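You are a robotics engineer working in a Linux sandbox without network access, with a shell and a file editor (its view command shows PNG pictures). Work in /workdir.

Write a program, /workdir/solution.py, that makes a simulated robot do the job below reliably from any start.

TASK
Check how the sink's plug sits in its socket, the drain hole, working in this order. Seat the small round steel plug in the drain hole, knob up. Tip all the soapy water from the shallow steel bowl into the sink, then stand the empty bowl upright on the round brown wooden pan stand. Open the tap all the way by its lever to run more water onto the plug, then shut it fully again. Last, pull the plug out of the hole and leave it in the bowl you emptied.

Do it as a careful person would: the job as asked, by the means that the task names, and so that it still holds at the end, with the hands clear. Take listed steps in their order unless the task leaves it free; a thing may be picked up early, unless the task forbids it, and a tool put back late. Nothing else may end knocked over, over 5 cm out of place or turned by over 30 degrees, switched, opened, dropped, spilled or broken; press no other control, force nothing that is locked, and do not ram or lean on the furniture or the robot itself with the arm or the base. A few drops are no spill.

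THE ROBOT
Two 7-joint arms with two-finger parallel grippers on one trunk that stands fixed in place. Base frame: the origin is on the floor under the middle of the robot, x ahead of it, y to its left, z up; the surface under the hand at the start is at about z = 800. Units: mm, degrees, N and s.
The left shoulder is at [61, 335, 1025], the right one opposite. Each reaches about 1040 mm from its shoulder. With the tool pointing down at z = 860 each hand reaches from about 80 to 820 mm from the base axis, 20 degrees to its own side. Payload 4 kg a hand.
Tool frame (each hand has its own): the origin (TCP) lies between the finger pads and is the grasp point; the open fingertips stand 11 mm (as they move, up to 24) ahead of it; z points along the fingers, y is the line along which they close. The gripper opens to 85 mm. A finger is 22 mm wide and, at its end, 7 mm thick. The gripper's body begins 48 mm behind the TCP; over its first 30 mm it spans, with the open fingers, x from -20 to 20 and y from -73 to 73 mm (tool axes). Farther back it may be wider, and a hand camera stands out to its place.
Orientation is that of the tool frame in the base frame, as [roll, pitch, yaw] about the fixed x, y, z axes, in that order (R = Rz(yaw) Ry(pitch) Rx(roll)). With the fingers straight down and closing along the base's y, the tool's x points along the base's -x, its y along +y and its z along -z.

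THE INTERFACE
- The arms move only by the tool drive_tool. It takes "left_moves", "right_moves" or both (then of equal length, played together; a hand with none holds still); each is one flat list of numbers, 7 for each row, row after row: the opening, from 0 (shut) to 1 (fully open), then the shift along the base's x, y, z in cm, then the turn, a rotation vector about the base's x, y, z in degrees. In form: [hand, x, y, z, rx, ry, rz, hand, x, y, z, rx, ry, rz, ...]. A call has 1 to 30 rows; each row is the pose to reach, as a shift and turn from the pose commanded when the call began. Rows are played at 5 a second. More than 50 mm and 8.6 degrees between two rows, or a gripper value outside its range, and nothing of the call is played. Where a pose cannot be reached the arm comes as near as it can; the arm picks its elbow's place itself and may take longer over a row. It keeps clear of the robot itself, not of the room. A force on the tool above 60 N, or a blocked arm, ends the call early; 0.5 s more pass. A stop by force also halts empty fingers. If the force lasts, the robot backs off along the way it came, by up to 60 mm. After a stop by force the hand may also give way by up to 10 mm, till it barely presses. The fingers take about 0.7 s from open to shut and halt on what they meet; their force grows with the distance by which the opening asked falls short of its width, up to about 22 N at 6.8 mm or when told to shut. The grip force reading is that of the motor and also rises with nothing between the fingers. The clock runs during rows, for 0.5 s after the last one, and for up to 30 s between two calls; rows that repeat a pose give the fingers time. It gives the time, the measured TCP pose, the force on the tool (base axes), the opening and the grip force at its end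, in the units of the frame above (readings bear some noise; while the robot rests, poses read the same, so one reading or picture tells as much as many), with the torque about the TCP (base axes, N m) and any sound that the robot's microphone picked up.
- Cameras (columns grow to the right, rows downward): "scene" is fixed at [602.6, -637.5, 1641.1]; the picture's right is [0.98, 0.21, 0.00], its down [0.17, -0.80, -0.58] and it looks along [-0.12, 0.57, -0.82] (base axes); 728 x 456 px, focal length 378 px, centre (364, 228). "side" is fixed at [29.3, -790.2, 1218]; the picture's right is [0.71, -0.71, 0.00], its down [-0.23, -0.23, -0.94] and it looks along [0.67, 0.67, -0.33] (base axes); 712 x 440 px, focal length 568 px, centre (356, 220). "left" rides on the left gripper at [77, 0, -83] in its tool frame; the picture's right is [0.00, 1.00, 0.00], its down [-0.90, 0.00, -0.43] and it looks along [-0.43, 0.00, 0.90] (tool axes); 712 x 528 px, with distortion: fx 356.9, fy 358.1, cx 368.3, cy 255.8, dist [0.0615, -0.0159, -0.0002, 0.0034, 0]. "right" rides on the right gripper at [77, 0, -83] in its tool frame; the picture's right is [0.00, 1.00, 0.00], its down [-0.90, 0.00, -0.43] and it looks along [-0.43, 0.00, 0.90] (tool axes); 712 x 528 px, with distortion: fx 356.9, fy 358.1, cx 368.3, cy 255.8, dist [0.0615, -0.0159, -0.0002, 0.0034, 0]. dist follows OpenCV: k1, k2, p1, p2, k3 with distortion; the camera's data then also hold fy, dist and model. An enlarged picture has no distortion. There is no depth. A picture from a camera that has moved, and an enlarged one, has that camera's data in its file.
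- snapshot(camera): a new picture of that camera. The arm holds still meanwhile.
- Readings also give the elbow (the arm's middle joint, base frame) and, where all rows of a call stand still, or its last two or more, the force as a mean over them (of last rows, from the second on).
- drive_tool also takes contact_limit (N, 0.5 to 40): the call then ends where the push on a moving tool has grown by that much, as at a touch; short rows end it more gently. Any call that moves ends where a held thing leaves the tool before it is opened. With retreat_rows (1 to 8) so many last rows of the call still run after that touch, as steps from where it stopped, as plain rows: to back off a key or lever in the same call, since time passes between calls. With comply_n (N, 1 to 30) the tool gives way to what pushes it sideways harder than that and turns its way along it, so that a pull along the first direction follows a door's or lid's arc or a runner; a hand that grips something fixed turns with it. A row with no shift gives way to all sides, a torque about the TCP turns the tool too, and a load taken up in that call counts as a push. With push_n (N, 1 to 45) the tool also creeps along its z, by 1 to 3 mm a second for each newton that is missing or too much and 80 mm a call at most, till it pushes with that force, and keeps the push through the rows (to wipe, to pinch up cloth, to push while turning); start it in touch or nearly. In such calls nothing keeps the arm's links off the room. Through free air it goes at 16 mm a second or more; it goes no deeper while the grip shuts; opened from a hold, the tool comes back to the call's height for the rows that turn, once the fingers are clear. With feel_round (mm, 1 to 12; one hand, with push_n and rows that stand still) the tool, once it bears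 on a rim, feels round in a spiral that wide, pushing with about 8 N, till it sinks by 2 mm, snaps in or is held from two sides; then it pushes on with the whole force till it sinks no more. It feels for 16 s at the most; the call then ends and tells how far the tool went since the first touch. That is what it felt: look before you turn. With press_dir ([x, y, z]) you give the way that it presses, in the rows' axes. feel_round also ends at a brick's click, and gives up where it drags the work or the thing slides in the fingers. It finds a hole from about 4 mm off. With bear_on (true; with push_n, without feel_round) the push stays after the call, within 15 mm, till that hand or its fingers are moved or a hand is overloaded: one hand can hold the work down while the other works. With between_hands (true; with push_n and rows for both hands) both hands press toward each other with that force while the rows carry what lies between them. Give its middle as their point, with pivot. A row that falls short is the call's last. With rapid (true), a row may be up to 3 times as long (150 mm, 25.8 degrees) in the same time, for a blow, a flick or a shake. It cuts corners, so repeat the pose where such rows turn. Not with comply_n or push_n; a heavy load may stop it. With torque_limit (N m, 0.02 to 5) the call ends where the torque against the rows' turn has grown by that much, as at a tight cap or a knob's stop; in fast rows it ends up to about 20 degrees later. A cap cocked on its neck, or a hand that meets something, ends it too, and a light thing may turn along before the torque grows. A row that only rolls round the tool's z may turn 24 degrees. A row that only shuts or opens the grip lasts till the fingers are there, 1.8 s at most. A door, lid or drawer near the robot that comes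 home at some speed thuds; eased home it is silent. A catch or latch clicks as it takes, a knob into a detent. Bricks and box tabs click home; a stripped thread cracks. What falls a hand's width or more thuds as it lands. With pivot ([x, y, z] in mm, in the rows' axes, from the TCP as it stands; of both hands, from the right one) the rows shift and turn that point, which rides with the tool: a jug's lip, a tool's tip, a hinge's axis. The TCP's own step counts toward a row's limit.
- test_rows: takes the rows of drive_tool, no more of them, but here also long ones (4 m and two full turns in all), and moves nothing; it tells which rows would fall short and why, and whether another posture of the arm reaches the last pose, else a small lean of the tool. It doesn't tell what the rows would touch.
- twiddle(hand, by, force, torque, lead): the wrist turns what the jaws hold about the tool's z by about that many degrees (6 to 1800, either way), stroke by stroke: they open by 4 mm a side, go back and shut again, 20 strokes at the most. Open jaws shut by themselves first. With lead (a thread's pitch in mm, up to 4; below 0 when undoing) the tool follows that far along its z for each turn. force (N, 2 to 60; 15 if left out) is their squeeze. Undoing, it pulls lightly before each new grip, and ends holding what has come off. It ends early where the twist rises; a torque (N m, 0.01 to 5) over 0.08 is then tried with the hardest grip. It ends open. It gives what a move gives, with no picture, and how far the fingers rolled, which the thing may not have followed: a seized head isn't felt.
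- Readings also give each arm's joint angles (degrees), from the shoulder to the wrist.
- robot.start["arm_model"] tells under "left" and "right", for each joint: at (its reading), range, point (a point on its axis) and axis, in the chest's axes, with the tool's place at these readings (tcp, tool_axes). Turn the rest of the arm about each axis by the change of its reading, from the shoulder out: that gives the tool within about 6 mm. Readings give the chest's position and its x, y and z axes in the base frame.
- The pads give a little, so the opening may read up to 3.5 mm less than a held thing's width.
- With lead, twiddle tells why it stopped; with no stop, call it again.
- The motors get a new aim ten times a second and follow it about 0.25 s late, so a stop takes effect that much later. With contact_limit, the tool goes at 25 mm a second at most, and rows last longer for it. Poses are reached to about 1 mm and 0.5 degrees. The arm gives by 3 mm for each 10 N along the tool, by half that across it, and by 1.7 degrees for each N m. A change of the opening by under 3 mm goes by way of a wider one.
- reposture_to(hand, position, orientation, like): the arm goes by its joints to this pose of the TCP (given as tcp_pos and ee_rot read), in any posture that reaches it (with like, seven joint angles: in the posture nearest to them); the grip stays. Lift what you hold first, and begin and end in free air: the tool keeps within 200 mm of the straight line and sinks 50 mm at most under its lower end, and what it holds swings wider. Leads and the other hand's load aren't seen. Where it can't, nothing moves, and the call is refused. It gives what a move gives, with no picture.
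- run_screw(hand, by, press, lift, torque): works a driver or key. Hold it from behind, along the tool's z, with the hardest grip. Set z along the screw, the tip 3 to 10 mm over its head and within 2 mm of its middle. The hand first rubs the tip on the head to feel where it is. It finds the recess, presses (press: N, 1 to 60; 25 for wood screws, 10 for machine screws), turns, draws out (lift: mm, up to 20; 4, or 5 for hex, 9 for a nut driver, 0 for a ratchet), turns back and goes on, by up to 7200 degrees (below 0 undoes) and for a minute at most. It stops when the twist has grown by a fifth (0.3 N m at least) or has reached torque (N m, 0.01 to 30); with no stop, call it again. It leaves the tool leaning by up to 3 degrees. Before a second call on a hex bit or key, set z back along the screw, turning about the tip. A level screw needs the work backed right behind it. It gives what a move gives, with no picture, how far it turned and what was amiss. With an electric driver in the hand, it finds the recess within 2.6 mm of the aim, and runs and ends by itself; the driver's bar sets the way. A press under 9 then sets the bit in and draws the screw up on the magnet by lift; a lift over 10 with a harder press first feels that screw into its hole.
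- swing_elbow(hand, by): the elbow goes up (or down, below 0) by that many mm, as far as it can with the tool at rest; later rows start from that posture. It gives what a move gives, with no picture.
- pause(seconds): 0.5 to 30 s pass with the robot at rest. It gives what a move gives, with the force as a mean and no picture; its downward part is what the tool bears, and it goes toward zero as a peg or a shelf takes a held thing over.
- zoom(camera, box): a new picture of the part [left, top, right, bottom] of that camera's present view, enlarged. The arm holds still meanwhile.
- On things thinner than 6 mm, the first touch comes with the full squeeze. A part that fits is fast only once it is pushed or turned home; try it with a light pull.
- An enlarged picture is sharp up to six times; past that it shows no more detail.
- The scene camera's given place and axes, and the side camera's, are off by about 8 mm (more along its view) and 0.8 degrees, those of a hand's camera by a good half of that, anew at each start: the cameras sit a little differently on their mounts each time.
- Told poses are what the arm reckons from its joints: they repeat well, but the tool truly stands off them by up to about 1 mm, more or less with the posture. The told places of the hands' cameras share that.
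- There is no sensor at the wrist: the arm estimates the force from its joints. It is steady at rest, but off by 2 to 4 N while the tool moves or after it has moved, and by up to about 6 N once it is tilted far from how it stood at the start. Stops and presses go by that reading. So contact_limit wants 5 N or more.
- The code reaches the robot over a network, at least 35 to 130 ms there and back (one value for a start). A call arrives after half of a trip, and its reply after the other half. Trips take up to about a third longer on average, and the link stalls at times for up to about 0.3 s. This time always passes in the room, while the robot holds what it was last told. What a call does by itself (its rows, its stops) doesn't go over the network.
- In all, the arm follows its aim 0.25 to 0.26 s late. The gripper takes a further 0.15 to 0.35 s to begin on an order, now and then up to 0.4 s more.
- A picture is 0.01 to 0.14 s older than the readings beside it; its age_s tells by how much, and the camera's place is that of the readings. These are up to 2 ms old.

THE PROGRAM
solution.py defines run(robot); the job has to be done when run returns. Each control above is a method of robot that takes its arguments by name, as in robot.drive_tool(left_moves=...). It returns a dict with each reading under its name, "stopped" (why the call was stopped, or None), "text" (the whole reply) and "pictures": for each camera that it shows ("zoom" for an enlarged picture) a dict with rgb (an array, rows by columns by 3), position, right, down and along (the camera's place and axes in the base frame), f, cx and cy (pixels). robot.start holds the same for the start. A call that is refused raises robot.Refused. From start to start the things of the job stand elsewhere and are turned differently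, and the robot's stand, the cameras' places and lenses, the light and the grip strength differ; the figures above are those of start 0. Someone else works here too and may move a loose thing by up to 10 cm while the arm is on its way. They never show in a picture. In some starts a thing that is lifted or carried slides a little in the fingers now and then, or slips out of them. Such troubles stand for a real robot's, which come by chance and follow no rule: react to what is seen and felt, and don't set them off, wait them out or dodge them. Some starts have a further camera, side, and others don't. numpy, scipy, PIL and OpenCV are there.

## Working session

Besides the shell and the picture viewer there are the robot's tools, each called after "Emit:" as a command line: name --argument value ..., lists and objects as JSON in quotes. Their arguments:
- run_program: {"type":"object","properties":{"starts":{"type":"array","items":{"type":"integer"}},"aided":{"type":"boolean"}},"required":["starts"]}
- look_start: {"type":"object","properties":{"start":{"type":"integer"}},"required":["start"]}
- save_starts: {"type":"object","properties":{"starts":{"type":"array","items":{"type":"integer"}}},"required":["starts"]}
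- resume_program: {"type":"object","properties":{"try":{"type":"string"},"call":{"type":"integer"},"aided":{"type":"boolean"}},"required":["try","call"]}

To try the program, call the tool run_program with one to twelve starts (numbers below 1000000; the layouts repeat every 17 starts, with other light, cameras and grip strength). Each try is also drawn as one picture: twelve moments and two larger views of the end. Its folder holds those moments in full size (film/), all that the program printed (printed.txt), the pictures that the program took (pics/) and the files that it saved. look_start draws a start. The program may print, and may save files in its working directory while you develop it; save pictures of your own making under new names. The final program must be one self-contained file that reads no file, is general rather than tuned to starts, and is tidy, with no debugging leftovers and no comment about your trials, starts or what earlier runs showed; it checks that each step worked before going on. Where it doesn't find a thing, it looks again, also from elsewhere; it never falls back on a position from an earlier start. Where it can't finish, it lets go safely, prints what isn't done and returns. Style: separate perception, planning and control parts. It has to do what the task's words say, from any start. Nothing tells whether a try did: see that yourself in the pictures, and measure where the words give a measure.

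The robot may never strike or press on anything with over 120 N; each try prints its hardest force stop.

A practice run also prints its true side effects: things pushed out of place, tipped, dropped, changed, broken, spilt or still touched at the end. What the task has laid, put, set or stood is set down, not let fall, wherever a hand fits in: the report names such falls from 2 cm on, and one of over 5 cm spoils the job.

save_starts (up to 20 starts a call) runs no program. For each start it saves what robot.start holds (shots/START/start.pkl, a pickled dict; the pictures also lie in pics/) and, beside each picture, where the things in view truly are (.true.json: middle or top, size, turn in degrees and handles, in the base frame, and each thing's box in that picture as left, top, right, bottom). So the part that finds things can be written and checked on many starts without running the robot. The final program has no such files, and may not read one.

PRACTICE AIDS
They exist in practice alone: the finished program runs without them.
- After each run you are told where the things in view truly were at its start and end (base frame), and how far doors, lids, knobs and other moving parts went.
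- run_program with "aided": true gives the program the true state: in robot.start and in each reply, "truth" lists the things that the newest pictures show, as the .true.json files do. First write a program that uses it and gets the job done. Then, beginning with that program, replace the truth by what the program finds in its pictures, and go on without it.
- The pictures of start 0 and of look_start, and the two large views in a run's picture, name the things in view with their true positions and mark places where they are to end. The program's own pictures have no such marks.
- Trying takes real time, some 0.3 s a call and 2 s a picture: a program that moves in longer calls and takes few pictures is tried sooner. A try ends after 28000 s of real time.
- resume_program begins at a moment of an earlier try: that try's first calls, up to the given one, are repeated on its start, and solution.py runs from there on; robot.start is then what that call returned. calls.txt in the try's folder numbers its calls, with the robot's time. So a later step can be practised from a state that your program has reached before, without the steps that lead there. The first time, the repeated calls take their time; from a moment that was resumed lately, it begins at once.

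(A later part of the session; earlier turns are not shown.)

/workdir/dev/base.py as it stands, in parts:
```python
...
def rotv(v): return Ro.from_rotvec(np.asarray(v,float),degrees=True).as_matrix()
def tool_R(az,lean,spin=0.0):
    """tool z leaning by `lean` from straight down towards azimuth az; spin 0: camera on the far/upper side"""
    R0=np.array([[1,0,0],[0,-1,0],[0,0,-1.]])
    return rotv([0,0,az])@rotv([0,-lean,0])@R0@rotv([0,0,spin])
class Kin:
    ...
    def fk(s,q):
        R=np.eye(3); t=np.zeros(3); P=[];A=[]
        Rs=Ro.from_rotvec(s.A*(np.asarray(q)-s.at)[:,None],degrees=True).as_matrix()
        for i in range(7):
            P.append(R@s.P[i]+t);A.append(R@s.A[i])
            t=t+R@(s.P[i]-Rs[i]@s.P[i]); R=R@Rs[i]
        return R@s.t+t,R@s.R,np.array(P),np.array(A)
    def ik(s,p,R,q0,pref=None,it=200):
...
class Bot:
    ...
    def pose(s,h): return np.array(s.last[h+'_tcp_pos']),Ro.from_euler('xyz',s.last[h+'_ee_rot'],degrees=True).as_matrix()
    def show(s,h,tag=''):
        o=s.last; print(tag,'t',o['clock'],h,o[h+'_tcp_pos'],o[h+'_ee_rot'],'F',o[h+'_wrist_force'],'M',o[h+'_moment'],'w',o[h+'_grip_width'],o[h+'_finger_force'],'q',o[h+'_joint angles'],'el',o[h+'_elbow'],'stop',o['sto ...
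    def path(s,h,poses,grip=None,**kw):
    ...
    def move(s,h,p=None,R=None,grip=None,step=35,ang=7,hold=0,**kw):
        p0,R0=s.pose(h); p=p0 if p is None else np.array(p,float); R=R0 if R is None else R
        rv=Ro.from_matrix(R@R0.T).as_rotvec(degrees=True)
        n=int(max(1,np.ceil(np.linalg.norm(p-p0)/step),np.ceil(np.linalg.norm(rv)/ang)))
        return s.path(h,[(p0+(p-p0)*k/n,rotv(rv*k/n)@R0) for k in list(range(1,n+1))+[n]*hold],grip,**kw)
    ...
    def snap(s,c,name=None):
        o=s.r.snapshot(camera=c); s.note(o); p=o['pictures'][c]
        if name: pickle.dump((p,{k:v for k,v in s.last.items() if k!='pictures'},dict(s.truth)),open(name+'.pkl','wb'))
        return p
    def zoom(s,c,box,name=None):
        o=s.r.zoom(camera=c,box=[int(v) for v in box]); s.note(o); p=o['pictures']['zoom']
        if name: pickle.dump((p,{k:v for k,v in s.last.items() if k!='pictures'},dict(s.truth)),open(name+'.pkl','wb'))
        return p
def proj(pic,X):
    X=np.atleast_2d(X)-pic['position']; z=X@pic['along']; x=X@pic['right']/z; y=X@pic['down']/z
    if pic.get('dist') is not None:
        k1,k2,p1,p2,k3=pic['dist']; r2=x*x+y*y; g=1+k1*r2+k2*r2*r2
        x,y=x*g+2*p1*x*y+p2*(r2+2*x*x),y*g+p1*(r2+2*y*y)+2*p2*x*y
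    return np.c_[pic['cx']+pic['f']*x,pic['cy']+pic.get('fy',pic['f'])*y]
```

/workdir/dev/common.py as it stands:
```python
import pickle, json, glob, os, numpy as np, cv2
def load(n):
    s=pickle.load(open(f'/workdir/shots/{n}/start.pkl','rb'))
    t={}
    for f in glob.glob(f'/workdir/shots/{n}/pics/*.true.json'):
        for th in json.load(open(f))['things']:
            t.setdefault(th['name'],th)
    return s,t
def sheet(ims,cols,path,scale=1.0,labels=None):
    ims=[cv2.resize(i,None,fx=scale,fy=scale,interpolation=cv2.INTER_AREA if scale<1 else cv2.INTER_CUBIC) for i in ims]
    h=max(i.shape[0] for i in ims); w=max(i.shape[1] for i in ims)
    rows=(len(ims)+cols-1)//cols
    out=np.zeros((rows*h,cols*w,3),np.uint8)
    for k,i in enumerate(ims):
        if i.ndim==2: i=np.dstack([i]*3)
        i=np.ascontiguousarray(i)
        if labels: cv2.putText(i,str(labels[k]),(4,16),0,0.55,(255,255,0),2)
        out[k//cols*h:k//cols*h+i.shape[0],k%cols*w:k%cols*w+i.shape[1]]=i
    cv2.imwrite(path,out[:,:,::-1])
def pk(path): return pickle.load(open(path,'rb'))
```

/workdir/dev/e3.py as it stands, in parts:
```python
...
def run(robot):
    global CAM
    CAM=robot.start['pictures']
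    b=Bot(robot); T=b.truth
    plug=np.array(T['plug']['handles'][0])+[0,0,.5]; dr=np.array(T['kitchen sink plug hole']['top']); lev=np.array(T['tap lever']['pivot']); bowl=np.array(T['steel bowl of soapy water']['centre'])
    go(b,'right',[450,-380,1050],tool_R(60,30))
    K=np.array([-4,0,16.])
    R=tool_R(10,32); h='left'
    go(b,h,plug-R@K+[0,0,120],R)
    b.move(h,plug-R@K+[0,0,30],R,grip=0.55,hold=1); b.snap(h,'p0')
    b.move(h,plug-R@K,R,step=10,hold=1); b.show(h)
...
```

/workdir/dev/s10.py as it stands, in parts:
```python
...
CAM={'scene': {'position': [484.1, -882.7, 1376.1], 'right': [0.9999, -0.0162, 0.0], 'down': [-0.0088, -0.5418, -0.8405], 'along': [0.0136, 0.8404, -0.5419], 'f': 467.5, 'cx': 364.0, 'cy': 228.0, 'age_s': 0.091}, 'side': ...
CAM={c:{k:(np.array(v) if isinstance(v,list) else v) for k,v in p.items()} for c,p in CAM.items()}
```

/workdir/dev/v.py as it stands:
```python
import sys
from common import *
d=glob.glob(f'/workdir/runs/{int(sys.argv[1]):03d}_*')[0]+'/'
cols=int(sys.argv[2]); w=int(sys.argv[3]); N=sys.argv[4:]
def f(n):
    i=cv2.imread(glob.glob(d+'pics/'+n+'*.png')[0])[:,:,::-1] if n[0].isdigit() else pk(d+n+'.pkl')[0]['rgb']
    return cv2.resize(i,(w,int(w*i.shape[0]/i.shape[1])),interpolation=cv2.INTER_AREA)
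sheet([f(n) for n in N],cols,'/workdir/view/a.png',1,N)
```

View /workdir/view/a.png

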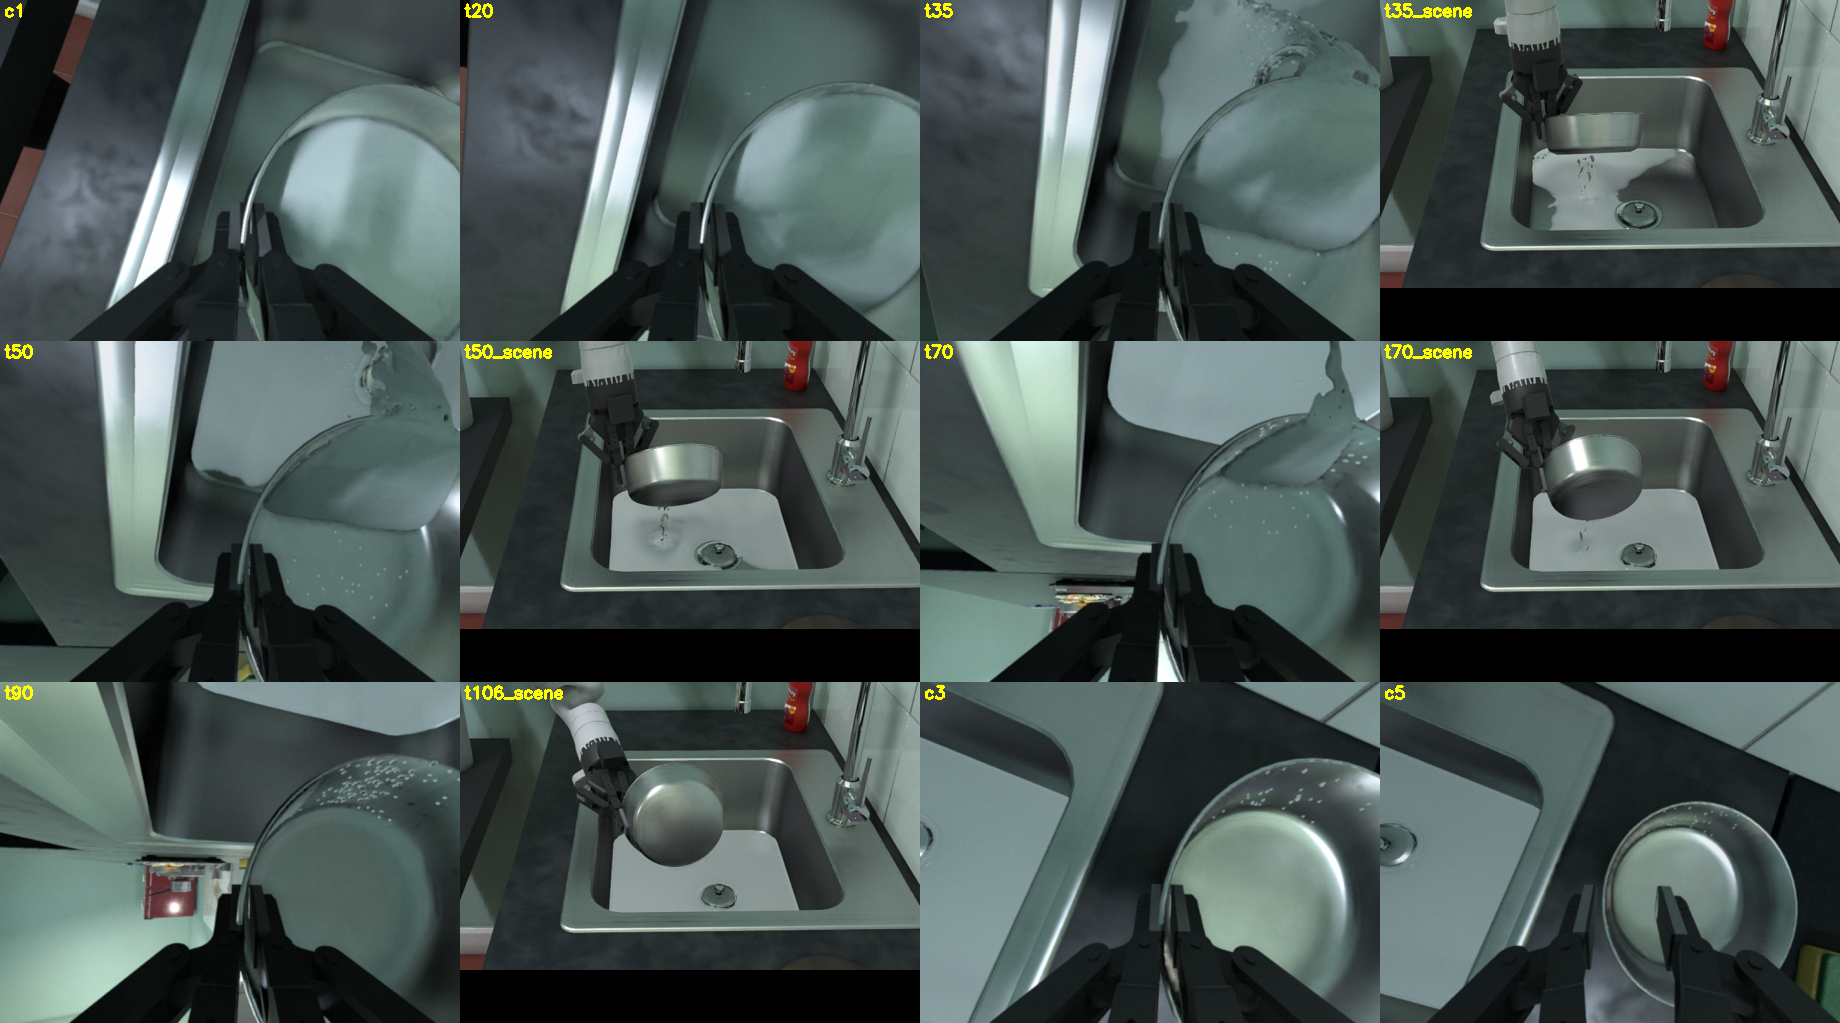

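```bash
cd /workdir; tail -2 runs/005_start10/calls.txt
cat > dev/e5.py <<'EOF'
def look(b,name,X,r=70,cams=('scene','side')):
    for c in cams:
        u=proj(CAM[c],X)[0]; b.zoom(c,[max(0,u[0]-r*1.5),max(0,u[1]-r),min(710,u[0]+r*1.5),min(438,u[1]+r)],name+'_'+c)
def run(robot):
    b=Bot(robot); T=b.truth; h='right'; b.grip[h]=0.4; B='steel bowl of soapy water'
    dr=np.array([623,0,630.]); lev=np.array([828,-46,852.]); stand=np.array([706,-400,813.]); H=np.array([828,-65,936.])
    R=tool_R(25,50); p=H-R[:,2]*6
    b.move(h,p-R[:,2]*120+[0,-30,0],R,grip=0.5,hold=1); b.show(h); b.snap(h,'v0')
    b.move(h,p-R[:,2]*50,R,hold=1); b.show(h); b.snap(h,'v1')
    b.move(h,p,R,step=10,hold=1); b.show(h); b.snap(h,'v2')
    b.move(h,grip=0); b.show(h); b.snap(h,'v3'); look(b,'v3',H,70)
    def at(a): M=rotv([0,-a,0]); return lev+M@(p-lev),M@R
    def now(): 
        b.snap(h); print('lever',T['tap lever']['now'],'hand',Ro.from_matrix(b.pose(h)[1]@R.T).as_rotvec(degrees=True))
    b.path(h,[at(a) for a in np.linspace(0,32,7)[1:]]); b.show(h); now()
    b.path(h,[at(a) for a in np.linspace(32,48,9)[1:]],contact_limit=12); b.show(h); now(); b.snap(h,'v4'); look(b,'v4',dr+[0,0,200],130)
    b.path(h,[at(a) for a in np.linspace(42,6,7)[1:]]); b.show(h); now()
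    b.path(h,[at(a) for a in np.linspace(6,-8,8)[1:]],contact_limit=12); b.show(h); now(); b.snap(h,'v5')
    b.move(h,grip=0.5); b.show(h); now()
    b.move(h,p-R[:,2]*100+[0,-30,0],R); b.snap(h,'v6'); now()
    K=np.array([-4,0,16.]); R=tool_R(35,32); kn=np.array([624,0,652.5]); top=kn-R@K
    b.move(h,top+[-80,-60,240],R,grip=0.55); b.show(h); b.snap(h,'u0')
    b.move(h,top+[-40,-28,90],R); b.show(h); b.snap(h,'u1')
    b.move(h,top+[0,0,35],R); b.show(h); b.snap(h,'u2'); print(T['plug'])
    b.move(h,top,R,step=10); b.move(h,grip=0); b.show(h); b.snap(h,'u3')
    b.move(h,top+[0,0,8],R,step=2); b.show(h); b.snap(h); print(T['plug'])
    b.move(h,top+[0,0,40],R,step=8); b.show(h); b.snap(h,'u4'); print(T['plug'])
    b.move(h,top+[-80,-60,260],R); b.show(h); b.snap(h,'u5'); 
    R=tool_R(5,32); t=stand+[0,0,22.5]-R@K
    b.move(h,t+[0,0,80],R); b.show(h); b.snap(h,'u6'); print(T['plug'])
    b.move(h,t+[0,0,15],R,step=15); b.move(h,t+[0,0,-10],R,step=4,contact_limit=6); b.show(h); b.snap(h,'u7'); print(T['plug'])
    b.move(h,grip=0.55); b.move(h,t+[0,0,120],R,step=15); b.snap(h,'u8'); print(T['plug']); look(b,'u8',dr+[0,-150,100],150)
EOF
cat dev/base.py dev/s10.py dev/e5.py > solution.py
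```

```text
75 88.9 s drive_tool
76 89.0 s snapshot
```

Emit:
resume_program --try "005_start10" --call 76 --aided true

```text
start 10: the program ran to its end; ended at 135 s after 52 calls; force stops 0; side effects: none; picture: runs/006_start10/film.png
truly, at the start (base frame, mm): plug middle [648.0, 378.0, 813.0], turned 135.0 degrees; kitchen sink plug hole top [623.0, 0.0, 630.0], turned -90.0 degrees; steel bowl of soapy water middle [467.0, -398.0, 829.0], turned 10.0 degrees; sink bowl middle [594.0, 0.0, 642.0], turned -90.0 degrees; wooden pan stand middle [706.0, -400.0, 807.0], turned -11.0 degrees; tap lever middle [828.0, -60.0, 872.0], turned to 0.0 degrees (shut 0.0, open 40.0); tap spout middle [750.0, 0.0, 1072.0], turned to 0.0 degrees (shut 0.0, open 60.0)
truly, at the end (base frame, mm): plug middle [706.0, -401.0, 830.0], turned 60.0 degrees; kitchen sink plug hole top [623.0, 0.0, 630.0], turned -90.0 degrees; steel bowl of soapy water middle [705.0, -397.0, 842.0], turned -38.0 degrees; sink bowl middle [594.0, 0.0, 642.0], turned -90.0 degrees; wooden pan stand middle [706.0, -400.0, 806.0], turned -11.0 degrees; tap lever middle [828.0, -60.0, 872.0], turned to 0.1 degrees (shut 0.0, open 40.0); sponge middle [675.0, -610.0, 816.0]; dial middle [810.0, -660.0, 848.0], turned to 0.0 degrees (shut 0.0, open 355.0); kitchen timer middle [810.0, -660.0, 817.0], turned -90.0 degrees; kitchen scale middle [470.0, -630.0, 809.0], turned -90.0 degrees; washing-up liquid middle [829.0, 390.0, 912.0], turned -90.0 degrees; lid middle [810.0, -770.0, 1010.0], turned -90.0 degrees; water bottle middle [810.0, -770.0, 906.0], turned -90.0 degrees; tap spout middle [750.0, 0.0, 1072.0], turned to -0.0 degrees (shut 0.0, open 60.0)
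truly, parts that move: tap lever turns from 0 (shut) to 40 (open) degrees: 0 at the start, 0 to 40 on the way, 0.1 at the end; tap spout turns from 0 (shut) to 60 (open) degrees: 0 at the start, 0 to 0 on the way, -0 at the end; kitchen scale tare button slides from 0 (shut) to 2 (open) mm: -0 at the start, -0 to -0 on the way, -0 at the end; dial turns from 0 (shut) to 355 (open) degrees: 0 at the start, 0 to 0 on the way, 0 at the end
lug', 'centre': [624.0, 0.0, 643.0], 'size': [68.0, 68.0, 27.0], 'yaw': 90.0, 'tilt': 0, 'foot_top_z': [630.0, 657.0], 'handles': [[624.0, 0.0, 652.0]]}
 t 119.3 right [620.6, -3.2, 668.5] [-179.8, -31.9, 35.1] F [-2.1, 3.7, -0.4] M [-0.38, -0.33, -0.57] w 20.8 27.2 q [14.6, 64.8, -21.9, 96.1, -45.3, -15.6, 63.7] el [429.0, -240.0, 1206.1] stop None
 t 120.8 right [619.4, -2.6, 676.4] [-179.8, -31.9, 35.1] F [-0.3, 4.3, -1.1] M [-0.48, -0.09, -0.69] w 20.8 27.9 q [15.1, 63.7, -21.3, 96.6, -46.0, -14.9, 63.7] el [425.0, -237.9, 1214.1] stop None
{'name': 'plug', 'centre': [624.0, 0.0, 651.0], 'size': [68.0, 68.0, 27.0], 'yaw': 90.0, 'tilt': 0, 'foot_top_z': [638.0, 665.0], 'handles': [[624.0, 0.0, 660.0]]}
 t 122.3 right [620.1, -2.0, 708.9] [179.7, -32.0, 35.0] F [-2.1, 3.6, -2.0] M [-0.4, -0.27, -0.47] w 20.8 28.0 q [18.0, 58.6, -17.2, 97.7, -49.9, -11.2, 63.7] el [402.1, -225.1, 1245.9] stop None
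{'name': 'plug', 'centre': [624.0, 1.0, 684.0], 'size': [68.0, 68.0, 27.0], 'yaw': 90.0, 'tilt': 0, 'foot_top_z': [670.0, 697.0], 'handles': [[624.0, 1.0, 693.0]]}
 t 124.5 right [539.3, -63.9, 927.7] [179.8, -32.0, 34.9] F [-2.3, 4.0, -2.0] M [-0.47, -0.27, -0.43] w 20.8 27.7 q [42.9, 23.4, 21.8, 112.9, -46.7, 18.6, 51.0] el [187.9, -219.1, 1409.8] stop None
 t 127.6 right [701.2, -400.0, 930.8] [-179.9, -32.0, 4.9] F [-2.4, 2.4, -1.2] M [-0.25, -0.29, -0.4] w 20.8 28.0 q [8.7, 35.1, 29.7, 93.4, -51.4, 33.1, 55.5] el [303.1, -299.1, 1366.9] stop None
{'name': 'plug', 'centre': [706.0, -400.0, 906.0], 'size': [68.0, 68.0, 27.0], 'yaw': 60.0, 'tilt': 0, 'foot_top_z': [892.0, 919.0], 'handles': [[706.0, -400.0, 915.0]]}
STOP stopped in row 6 (right hand): the force on the tool changed by as much as was asked; the commanded pose now lies on the row's line, as far along as the tool got
 t 131.0 right [701.4, -401.0, 856.1] [-179.9, -32.0, 4.9] F [-2.5, 3.1, 1.3] M [-0.34, -0.27, -0.47] w 20.8 27.4 q [2.3, 40.8, 19.7, 97.4, -62.6, 22.9, 69.0] el [337.1, -325.1, 1342.1] stop stopped in row 6 (right hand): the force on the tool changed by as much as was asked; the commanded pose now lies on the row's line, as far along as the tool got
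{'name': 'plug', 'centre': [706.0, -401.0, 831.0], 'size': [68.0, 68.0, 27.0], 'yaw': 60.0, 'tilt': 0, 'foot_top_z': [817.0, 844.0], 'handles': [[706.0, -401.0, 840.0]]}
{'name': 'plug', 'centre': [706.0, -401.0, 830.0], 'size': [68.0, 68.0, 27.0], 'yaw': 60.0, 'tilt': 0, 'foot_top_z': [817.0, 844.0], 'handles': [[706.0, -401.0, 839.0]]}
```

```bash
cd /workdir/dev; head -20 ../runs/006_start10/printed.txt | sed 's/ q \[.*el \[[^]]*\]//' | cut -c1-170; python3 v.py 6 4 460 v0 v1 v3 v3_side v4 v4_scene v6 u1 u2 u6 u8 u8_scene
```

```text
 t 91.2 right [740.6, -135.7, 1016.6] [179.9, -50.0, 25.3] F [-3.8, 1.9, -1.1] M [-0.02, -0.65, -0.61] w 42.8 0.1 stop None
 t 92.7 right [789.1, -83.3, 972.3] [180.0, -49.9, 24.9] F [-1.3, 3.6, -0.5] M [-0.16, -0.21, -0.67] w 42.8 0.0 stop None
 t 94.8 right [823.8, -66.5, 939.9] [180.0, -49.9, 24.8] F [-2.4, 3.7, -1.9] M [-0.22, -0.38, -0.82] w 42.8 0.0 stop None
 t 97.3 right [823.4, -66.6, 940.0] [-177.5, -50.1, 23.0] F [-3.8, 4.1, 0.5] M [0.34, 0.66, -0.65] w 12.0 28.0 stop None
 t 99.7 right [779.1, -67.0, 926.0] [126.6, -73.7, 73.8] F [-1.6, 8.3, -0.5] M [0.88, -0.26, -0.66] w 13.2 28.1 stop None
lever 30.8 hand [  0.16 -32.56   0.05]
STOP stopped in row 8 (right hand): the force on the tool changed by as much as was asked; the commanded pose now lies on the row's line, as far along as the tool got
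 t 101.9 right [767.4, -67.1, 916.8] [87.0, -74.1, 112.2] F [-1.3, 4.2, -1.1] M [0.85, -0.26, -0.39] w 12.8 28.0 stop stopped in row 8 (right hand): the force on the tool
lever 40.0 hand [  1.14 -43.31   0.03]
 t 104.2 right [809.5, -65.8, 939.8] [176.4, -54.5, 28.4] F [-15.0, 1.3, 1.3] M [0.37, 0.17, -0.48] w 11.6 27.9 stop None
lever 10.5 hand [ 0.05 -5.01  0.55]
STOP stopped in row 7 (right hand): the force on the tool changed by as much as was asked; the commanded pose now lies on the row's line, as far along as the tool got
 t 106.5 right [826.9, -65.2, 941.7] [-175.8, -46.3, 22.4] F [-6.0, 2.8, 0.8] M [-0.01, -0.3, -0.82] w 11.2 27.1 stop stopped in row 7 (right hand): the force on the tool
lever 0.1 hand [1.08 4.51 0.53]
 t 108.8 right [827.1, -64.3, 941.7] [-176.8, -46.5, 23.2] F [-3.3, 2.7, -0.5] M [-0.15, -0.42, -0.59] w 42.8 0.1 stop None
lever 0.1 hand [0.52 4.06 0.59]
lever 0.1 hand [-0.13  0.27  0.  ]
 t 112.7 right [539.9, -63.5, 908.8] [179.8, -32.3, 34.8] F [-1.0, 1.4, 1.5] M [-0.06, 0.0, -0.29] w 46.8 0.0 stop None
 t 114.3 right [579.0, -30.4, 757.2] [-179.9, -32.1, 35.2] F [-2.6, 2.5, 1.4] M [-0.42, -0.35, -0.36] w 46.8 0.1 stop None
 t 115.9 right [619.9, -3.3, 702.9] [-179.9, -32.0, 34.7] F [-0.4, 3.2, -0.2] M [-0.42, -0.13, -0.28] w 46.8 0.0 stop None
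```

View /workdir/view/a.png

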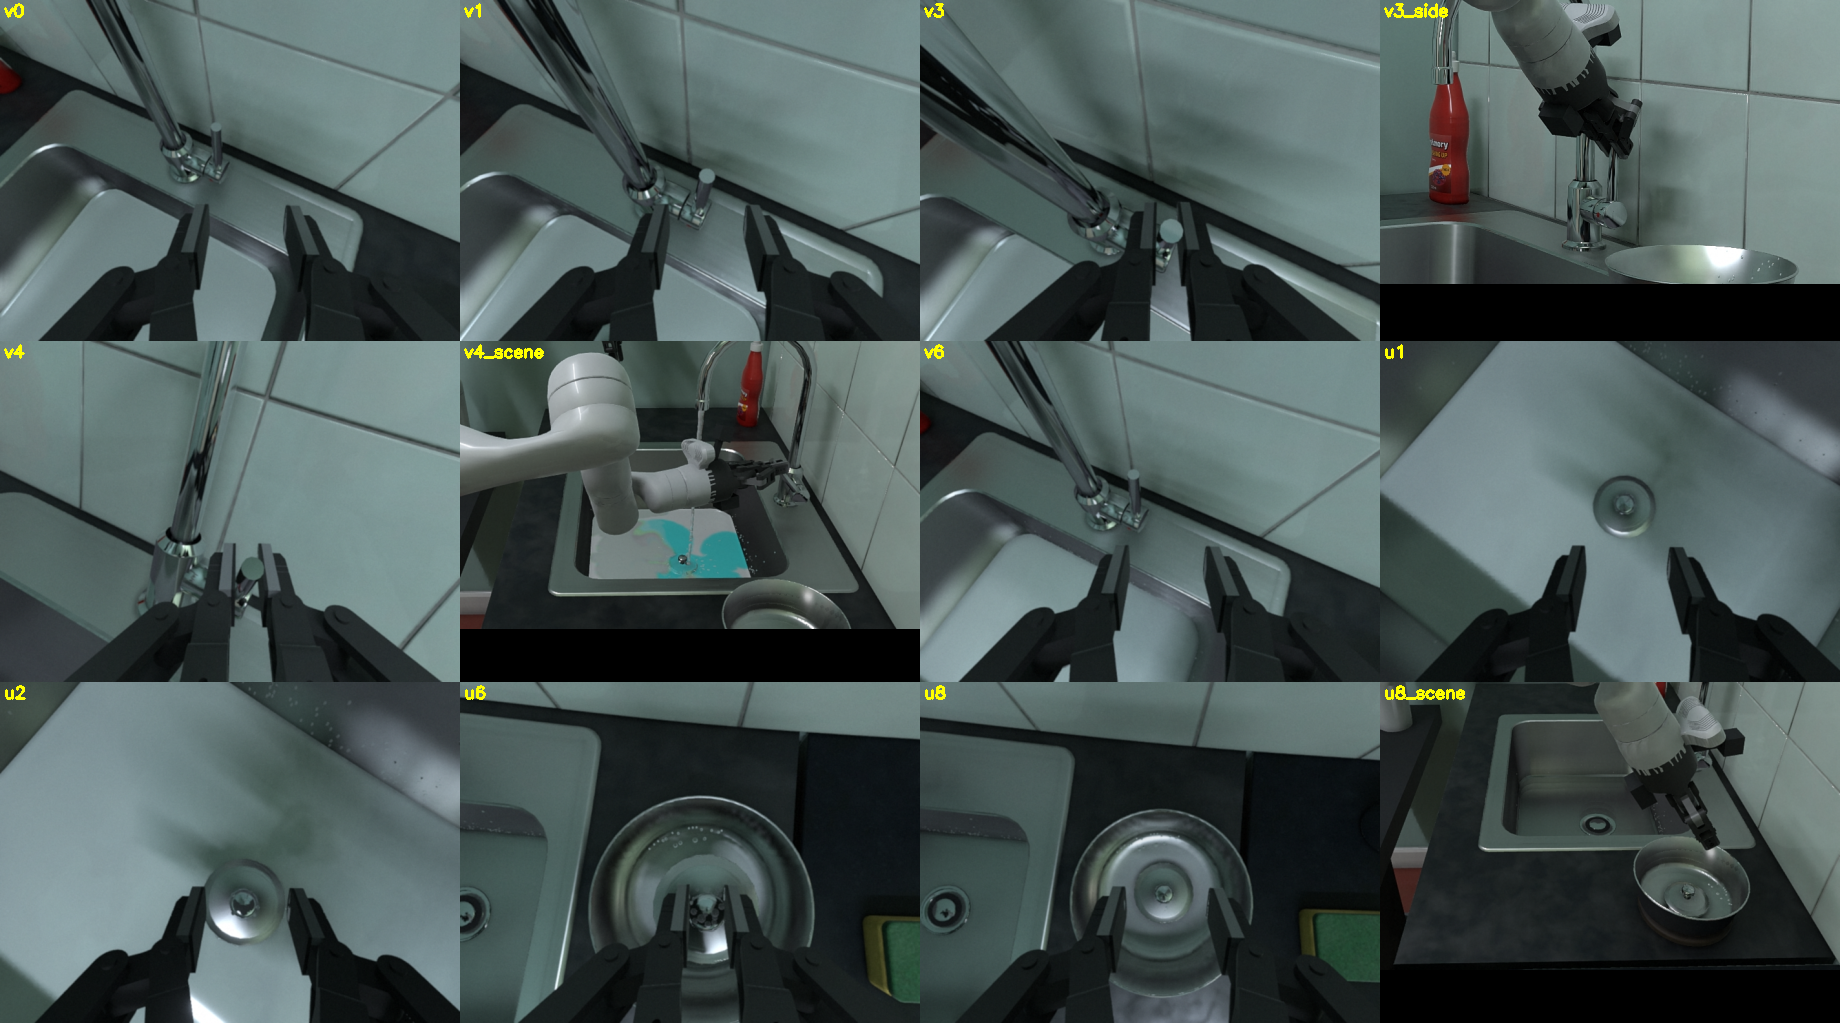

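```bash
cd /workdir/dev
cat > t.py <<'EOF'
from common import *; from base import *
import re
s,_=load(10)
for run in ('004','005','006'):
    L=[l for l in open(f'../runs/{run}_start10/printed.txt') if ' q [' in l]
    prev={}
    for l in L:
        h='right' if ' right ' in l else 'left'; k=Kin(s,h)
        q=np.array(eval(re.search(r' q (\[.*?\])',l).group(1)))
        if h in prev and np.abs(q-prev[h]).max()>12:
            p0,R0,_,_=k.fk(prev[h]); p1,R1,P1,_=k.fk(q); rv=Ro.from_matrix(R1@R0.T).as_rotvec(degrees=True); g=prev[h]
            for t in np.linspace(0,1,30): g,_,_=k.ik(p0+(p1-p0)*t,rotv(rv*t)@R0,g)
            print(h,q,np.round(g-q),np.round(k.fk(g)[2][3]-P1[3]))
        prev[h]=q
def ortho(p,c,z,half,res):
    xs=np.arange(-half[0],half[0],res); ys=np.arange(-half[1],half[1],res)
    X=np.stack(np.broadcast_arrays(c[0]-xs[:,None],c[1]-ys[None,:],z),-1); u=proj(p,X.reshape(-1,3)).reshape(*X.shape[:2],2).astype(np.float32)
    return cv2.remap(p['rgb'],u[...,0],u[...,1],cv2.INTER_CUBIC)
acc=[]
for n in range(17):
    s,t=load(n); d=t['kitchen sink plug hole']['top']; acc.append(ortho(s['pictures']['left'],d,801,(360,540),0.6))
im=np.median(acc,0).astype(np.uint8); im=(255*(im/255.)**0.7).astype(np.uint8).copy()
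for x in range(-350,351,50): v=int((360-x)/0.6); im[v,::4]=(255,255,0); cv2.putText(im,str(x),(5,v),0,0.5,(255,255,0))
for y in range(-500,501,50): u=int((540-y)/0.6); im[::4,u]=(255,255,0); cv2.putText(im,str(y),(u,15),0,0.5,(255,255,0))
sheet([im[:,:1450]],1,'../view/a.png')
EOF
python3 t.py
```

```text
left [  2.4  36.3   7.2 110.9  -0.3   1.   -7.8] [-0. -0. -0. -0.  0.  0. -0.] [-0.  0.  0.]
left [ 19.7  30.3 -10.3 112.3   7.1   6.5   1.5] [-0.  0. -0. -0.  0.  0. -0.] [ 0.  0. -0.]
left [ 25.2  47.   -3.9 111.4   6.7 -10.2   1.1] [-0.  0. -0. -0. -0.  0.  0.] [ 0.  0. -0.]
left [25.8 58.2 -4.1 98.1  6.6 -8.1  1.1] [ 0. -0.  0.  0.  0. -0. -0.] [-0. -0.  0.]
left [ -8.1  11.8  -7.5 103.1  -0.7  55.5  11. ] [-1.  0. -1. -0.  0. -0. -0.] [ 0.  2. -0.]
right [-39.1  13.7  -3.6 127.  -41.8  48.6 138.5] [ 0. -0.  0.  0. -0.  0.  0.] [0. 0. 0.]
right [-42.   26.5  -8.  132.1 -53.7  34.8 155.4] [ 0. -0.  0.  0. -0.  0.  0.] [0. 1. 0.]
right [ 25.   28.4  -2.3 102.5 -11.2  44.2  87.5] [ 0. -0.  0.  0. -0.  0.  0.] [-0.  1.  0.]
right [40.3 30.6  6.7 98.9  3.  48.6 70.3] [ 0.  0.  0.  0. -0. -0.  0.] [-1.  1. -0.]
right [54.  36.7 14.8 93.6 13.1 57.  58.1] [-1. -0. -1. -0.  1.  0. -1.] [ 2. -2.  0.]
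right [64.2 48.1 19.8 85.1 21.4 70.2 49.1] [ 0.  0.  1.  0. -0. -0.  0.] [-1.  1. -0.]
right [69.7 61.5 23.4 75.2 26.7 84.1 45.4] [ 0.  0.  0.  0. -0. -0.  0.] [-1.  1. -1.]
right [  1.4  29.9 -20.6 109.1 -26.7  36.6 109.4] [ 2. -0.  3.  0. -3.  1.  2.] [-3.  8.  2.]
right [  7.8  34.3  14.5 101.2 -42.4  18.9  61.4] [-0. -0. -0. -0.  0. -0. -0.] [-0. -1.  0.]
right [ -5.9  64.9 -42.5 102.4  -3.3 -59.9  52.7] [-1.  1. -3. -0. -0. -0.  3.] [ 3. -9. -8.]
right [ -4.4  72.4 -39.1 103.2   8.6 -75.8  51.1] [-0.  0. -1. -0.  0.  0.  1.] [ 0. -2. -2.]
right [  6.5  47.6 -18.9  83.3 -48.7  -5.7  65. ] [ 0. -0.  0.  0.  1.  0. -1.] [-0.  1.  0.]
right [ 23.7  48.8  16.6  70.5 -55.8  24.   50.9] [-2. -0. -5. -0.  6. -2. -4.] [  3. -12.   2.]
right [ 37.4  25.   14.5 114.3 -50.1  13.8  55.1] [ 0.  0.  0.  0. -1.  0.  1.] [-0.  1. -0.]
right [ 12.9  50.6 -22.3 108.4 -49.  -13.7  63.7] [-0.  0. -0. -0. -0. -0.  0.] [ 0. -1. -0.]
right [ 42.9  23.4  21.8 112.9 -46.7  18.6  51. ] [-1. -0. -1. -0.  1. -0. -1.] [ 1. -1.  0.]
right [  8.7  35.1  29.7  93.4 -51.4  33.1  55.5] [ 0.  0.  1.  0. -0.  0.  0.] [ 0.  1. -0.]
right [  2.3  40.8  19.7  97.4 -62.6  22.9  69. ] [-0. -0. -0. -0.  0. -0. -0.] [-0. -1.  0.]
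```

View /workdir/view/a.png

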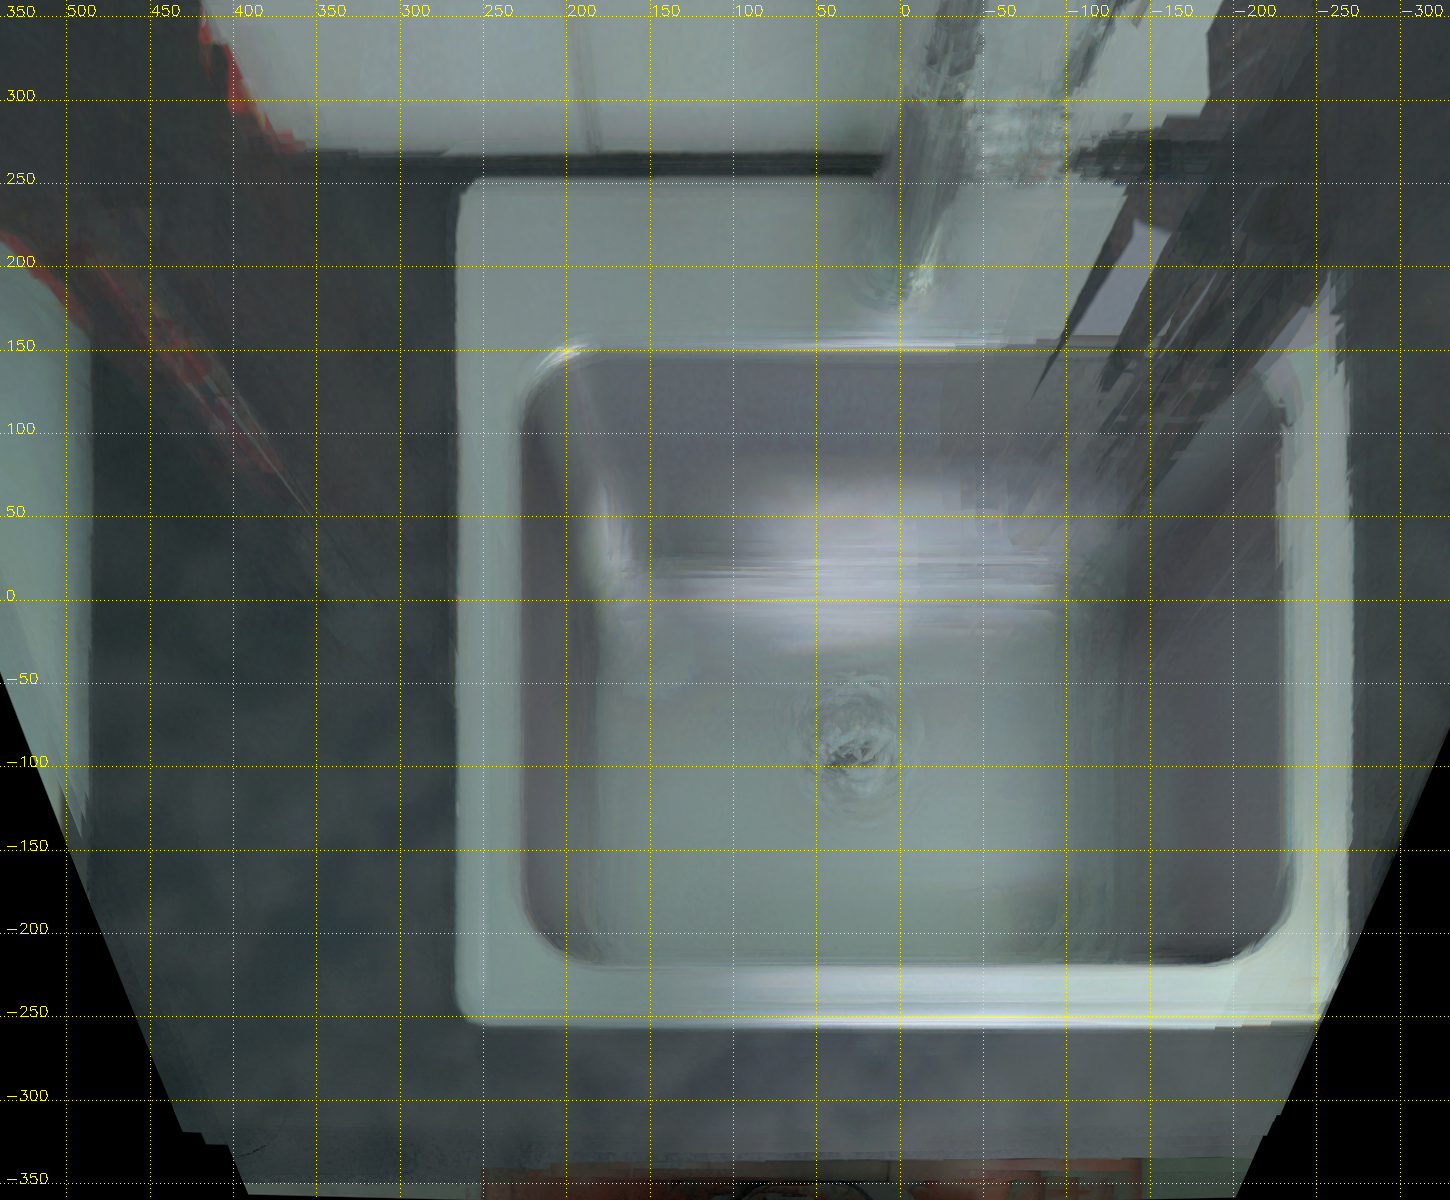

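```bash
cd /workdir/dev; cat > t.py <<'EOF'
from common import *; from base import *
d='../runs/005_start10/'
p,o,_=pk(d+'t106_side.pkl'); t=np.array(o['right_tcp_pos']); R=Ro.from_euler('xyz',o['right_ee_rot'],degrees=True).as_matrix()
for nm,x in (('cam',[98,12,-100]),('cam',[98,-12,-100]),('cam',[88,12,-112]),('vis',[78,45,-138]),('vis',[78,-45,-138]),('vis',[78,-45,-160])): print(nm,t+R@x)
print(o['right_wrist_force'],o['right_moment'],R)
I=[p['rgb'],pk(d+'t106_scene.pkl')[0]['rgb']]
s,tr=load(4); pic=s['pictures']['left']; u=proj(pic,tr['plug']['centre'])[0].astype(int)
I.append(cv2.resize(pic['rgb'][u[1]-55:u[1]+55,u[0]-80:u[0]+70],None,fx=4,fy=4,interpolation=cv2.INTER_CUBIC))
sheet([(255*(i/255.)**0.7).astype(np.uint8) for i in I],3,'../view/a.png',0.85)
EOF
python3 t.py
```

```text
cam [426.32  41.33 798.87]
cam [403.65  33.46 799.27]
cam [423.84  49.14 812.17]
vis [448.25  80.34 829.38]
vis [363.25  50.81 830.88]
vis [356.51  70.55 837.89]
[-4.4, 1.7, 16.2] [1.96, 0.86, 0.1] [[-0.12  0.94  0.31]
 [ 0.3   0.33 -0.9 ]
 [-0.95 -0.02 -0.32]]
```

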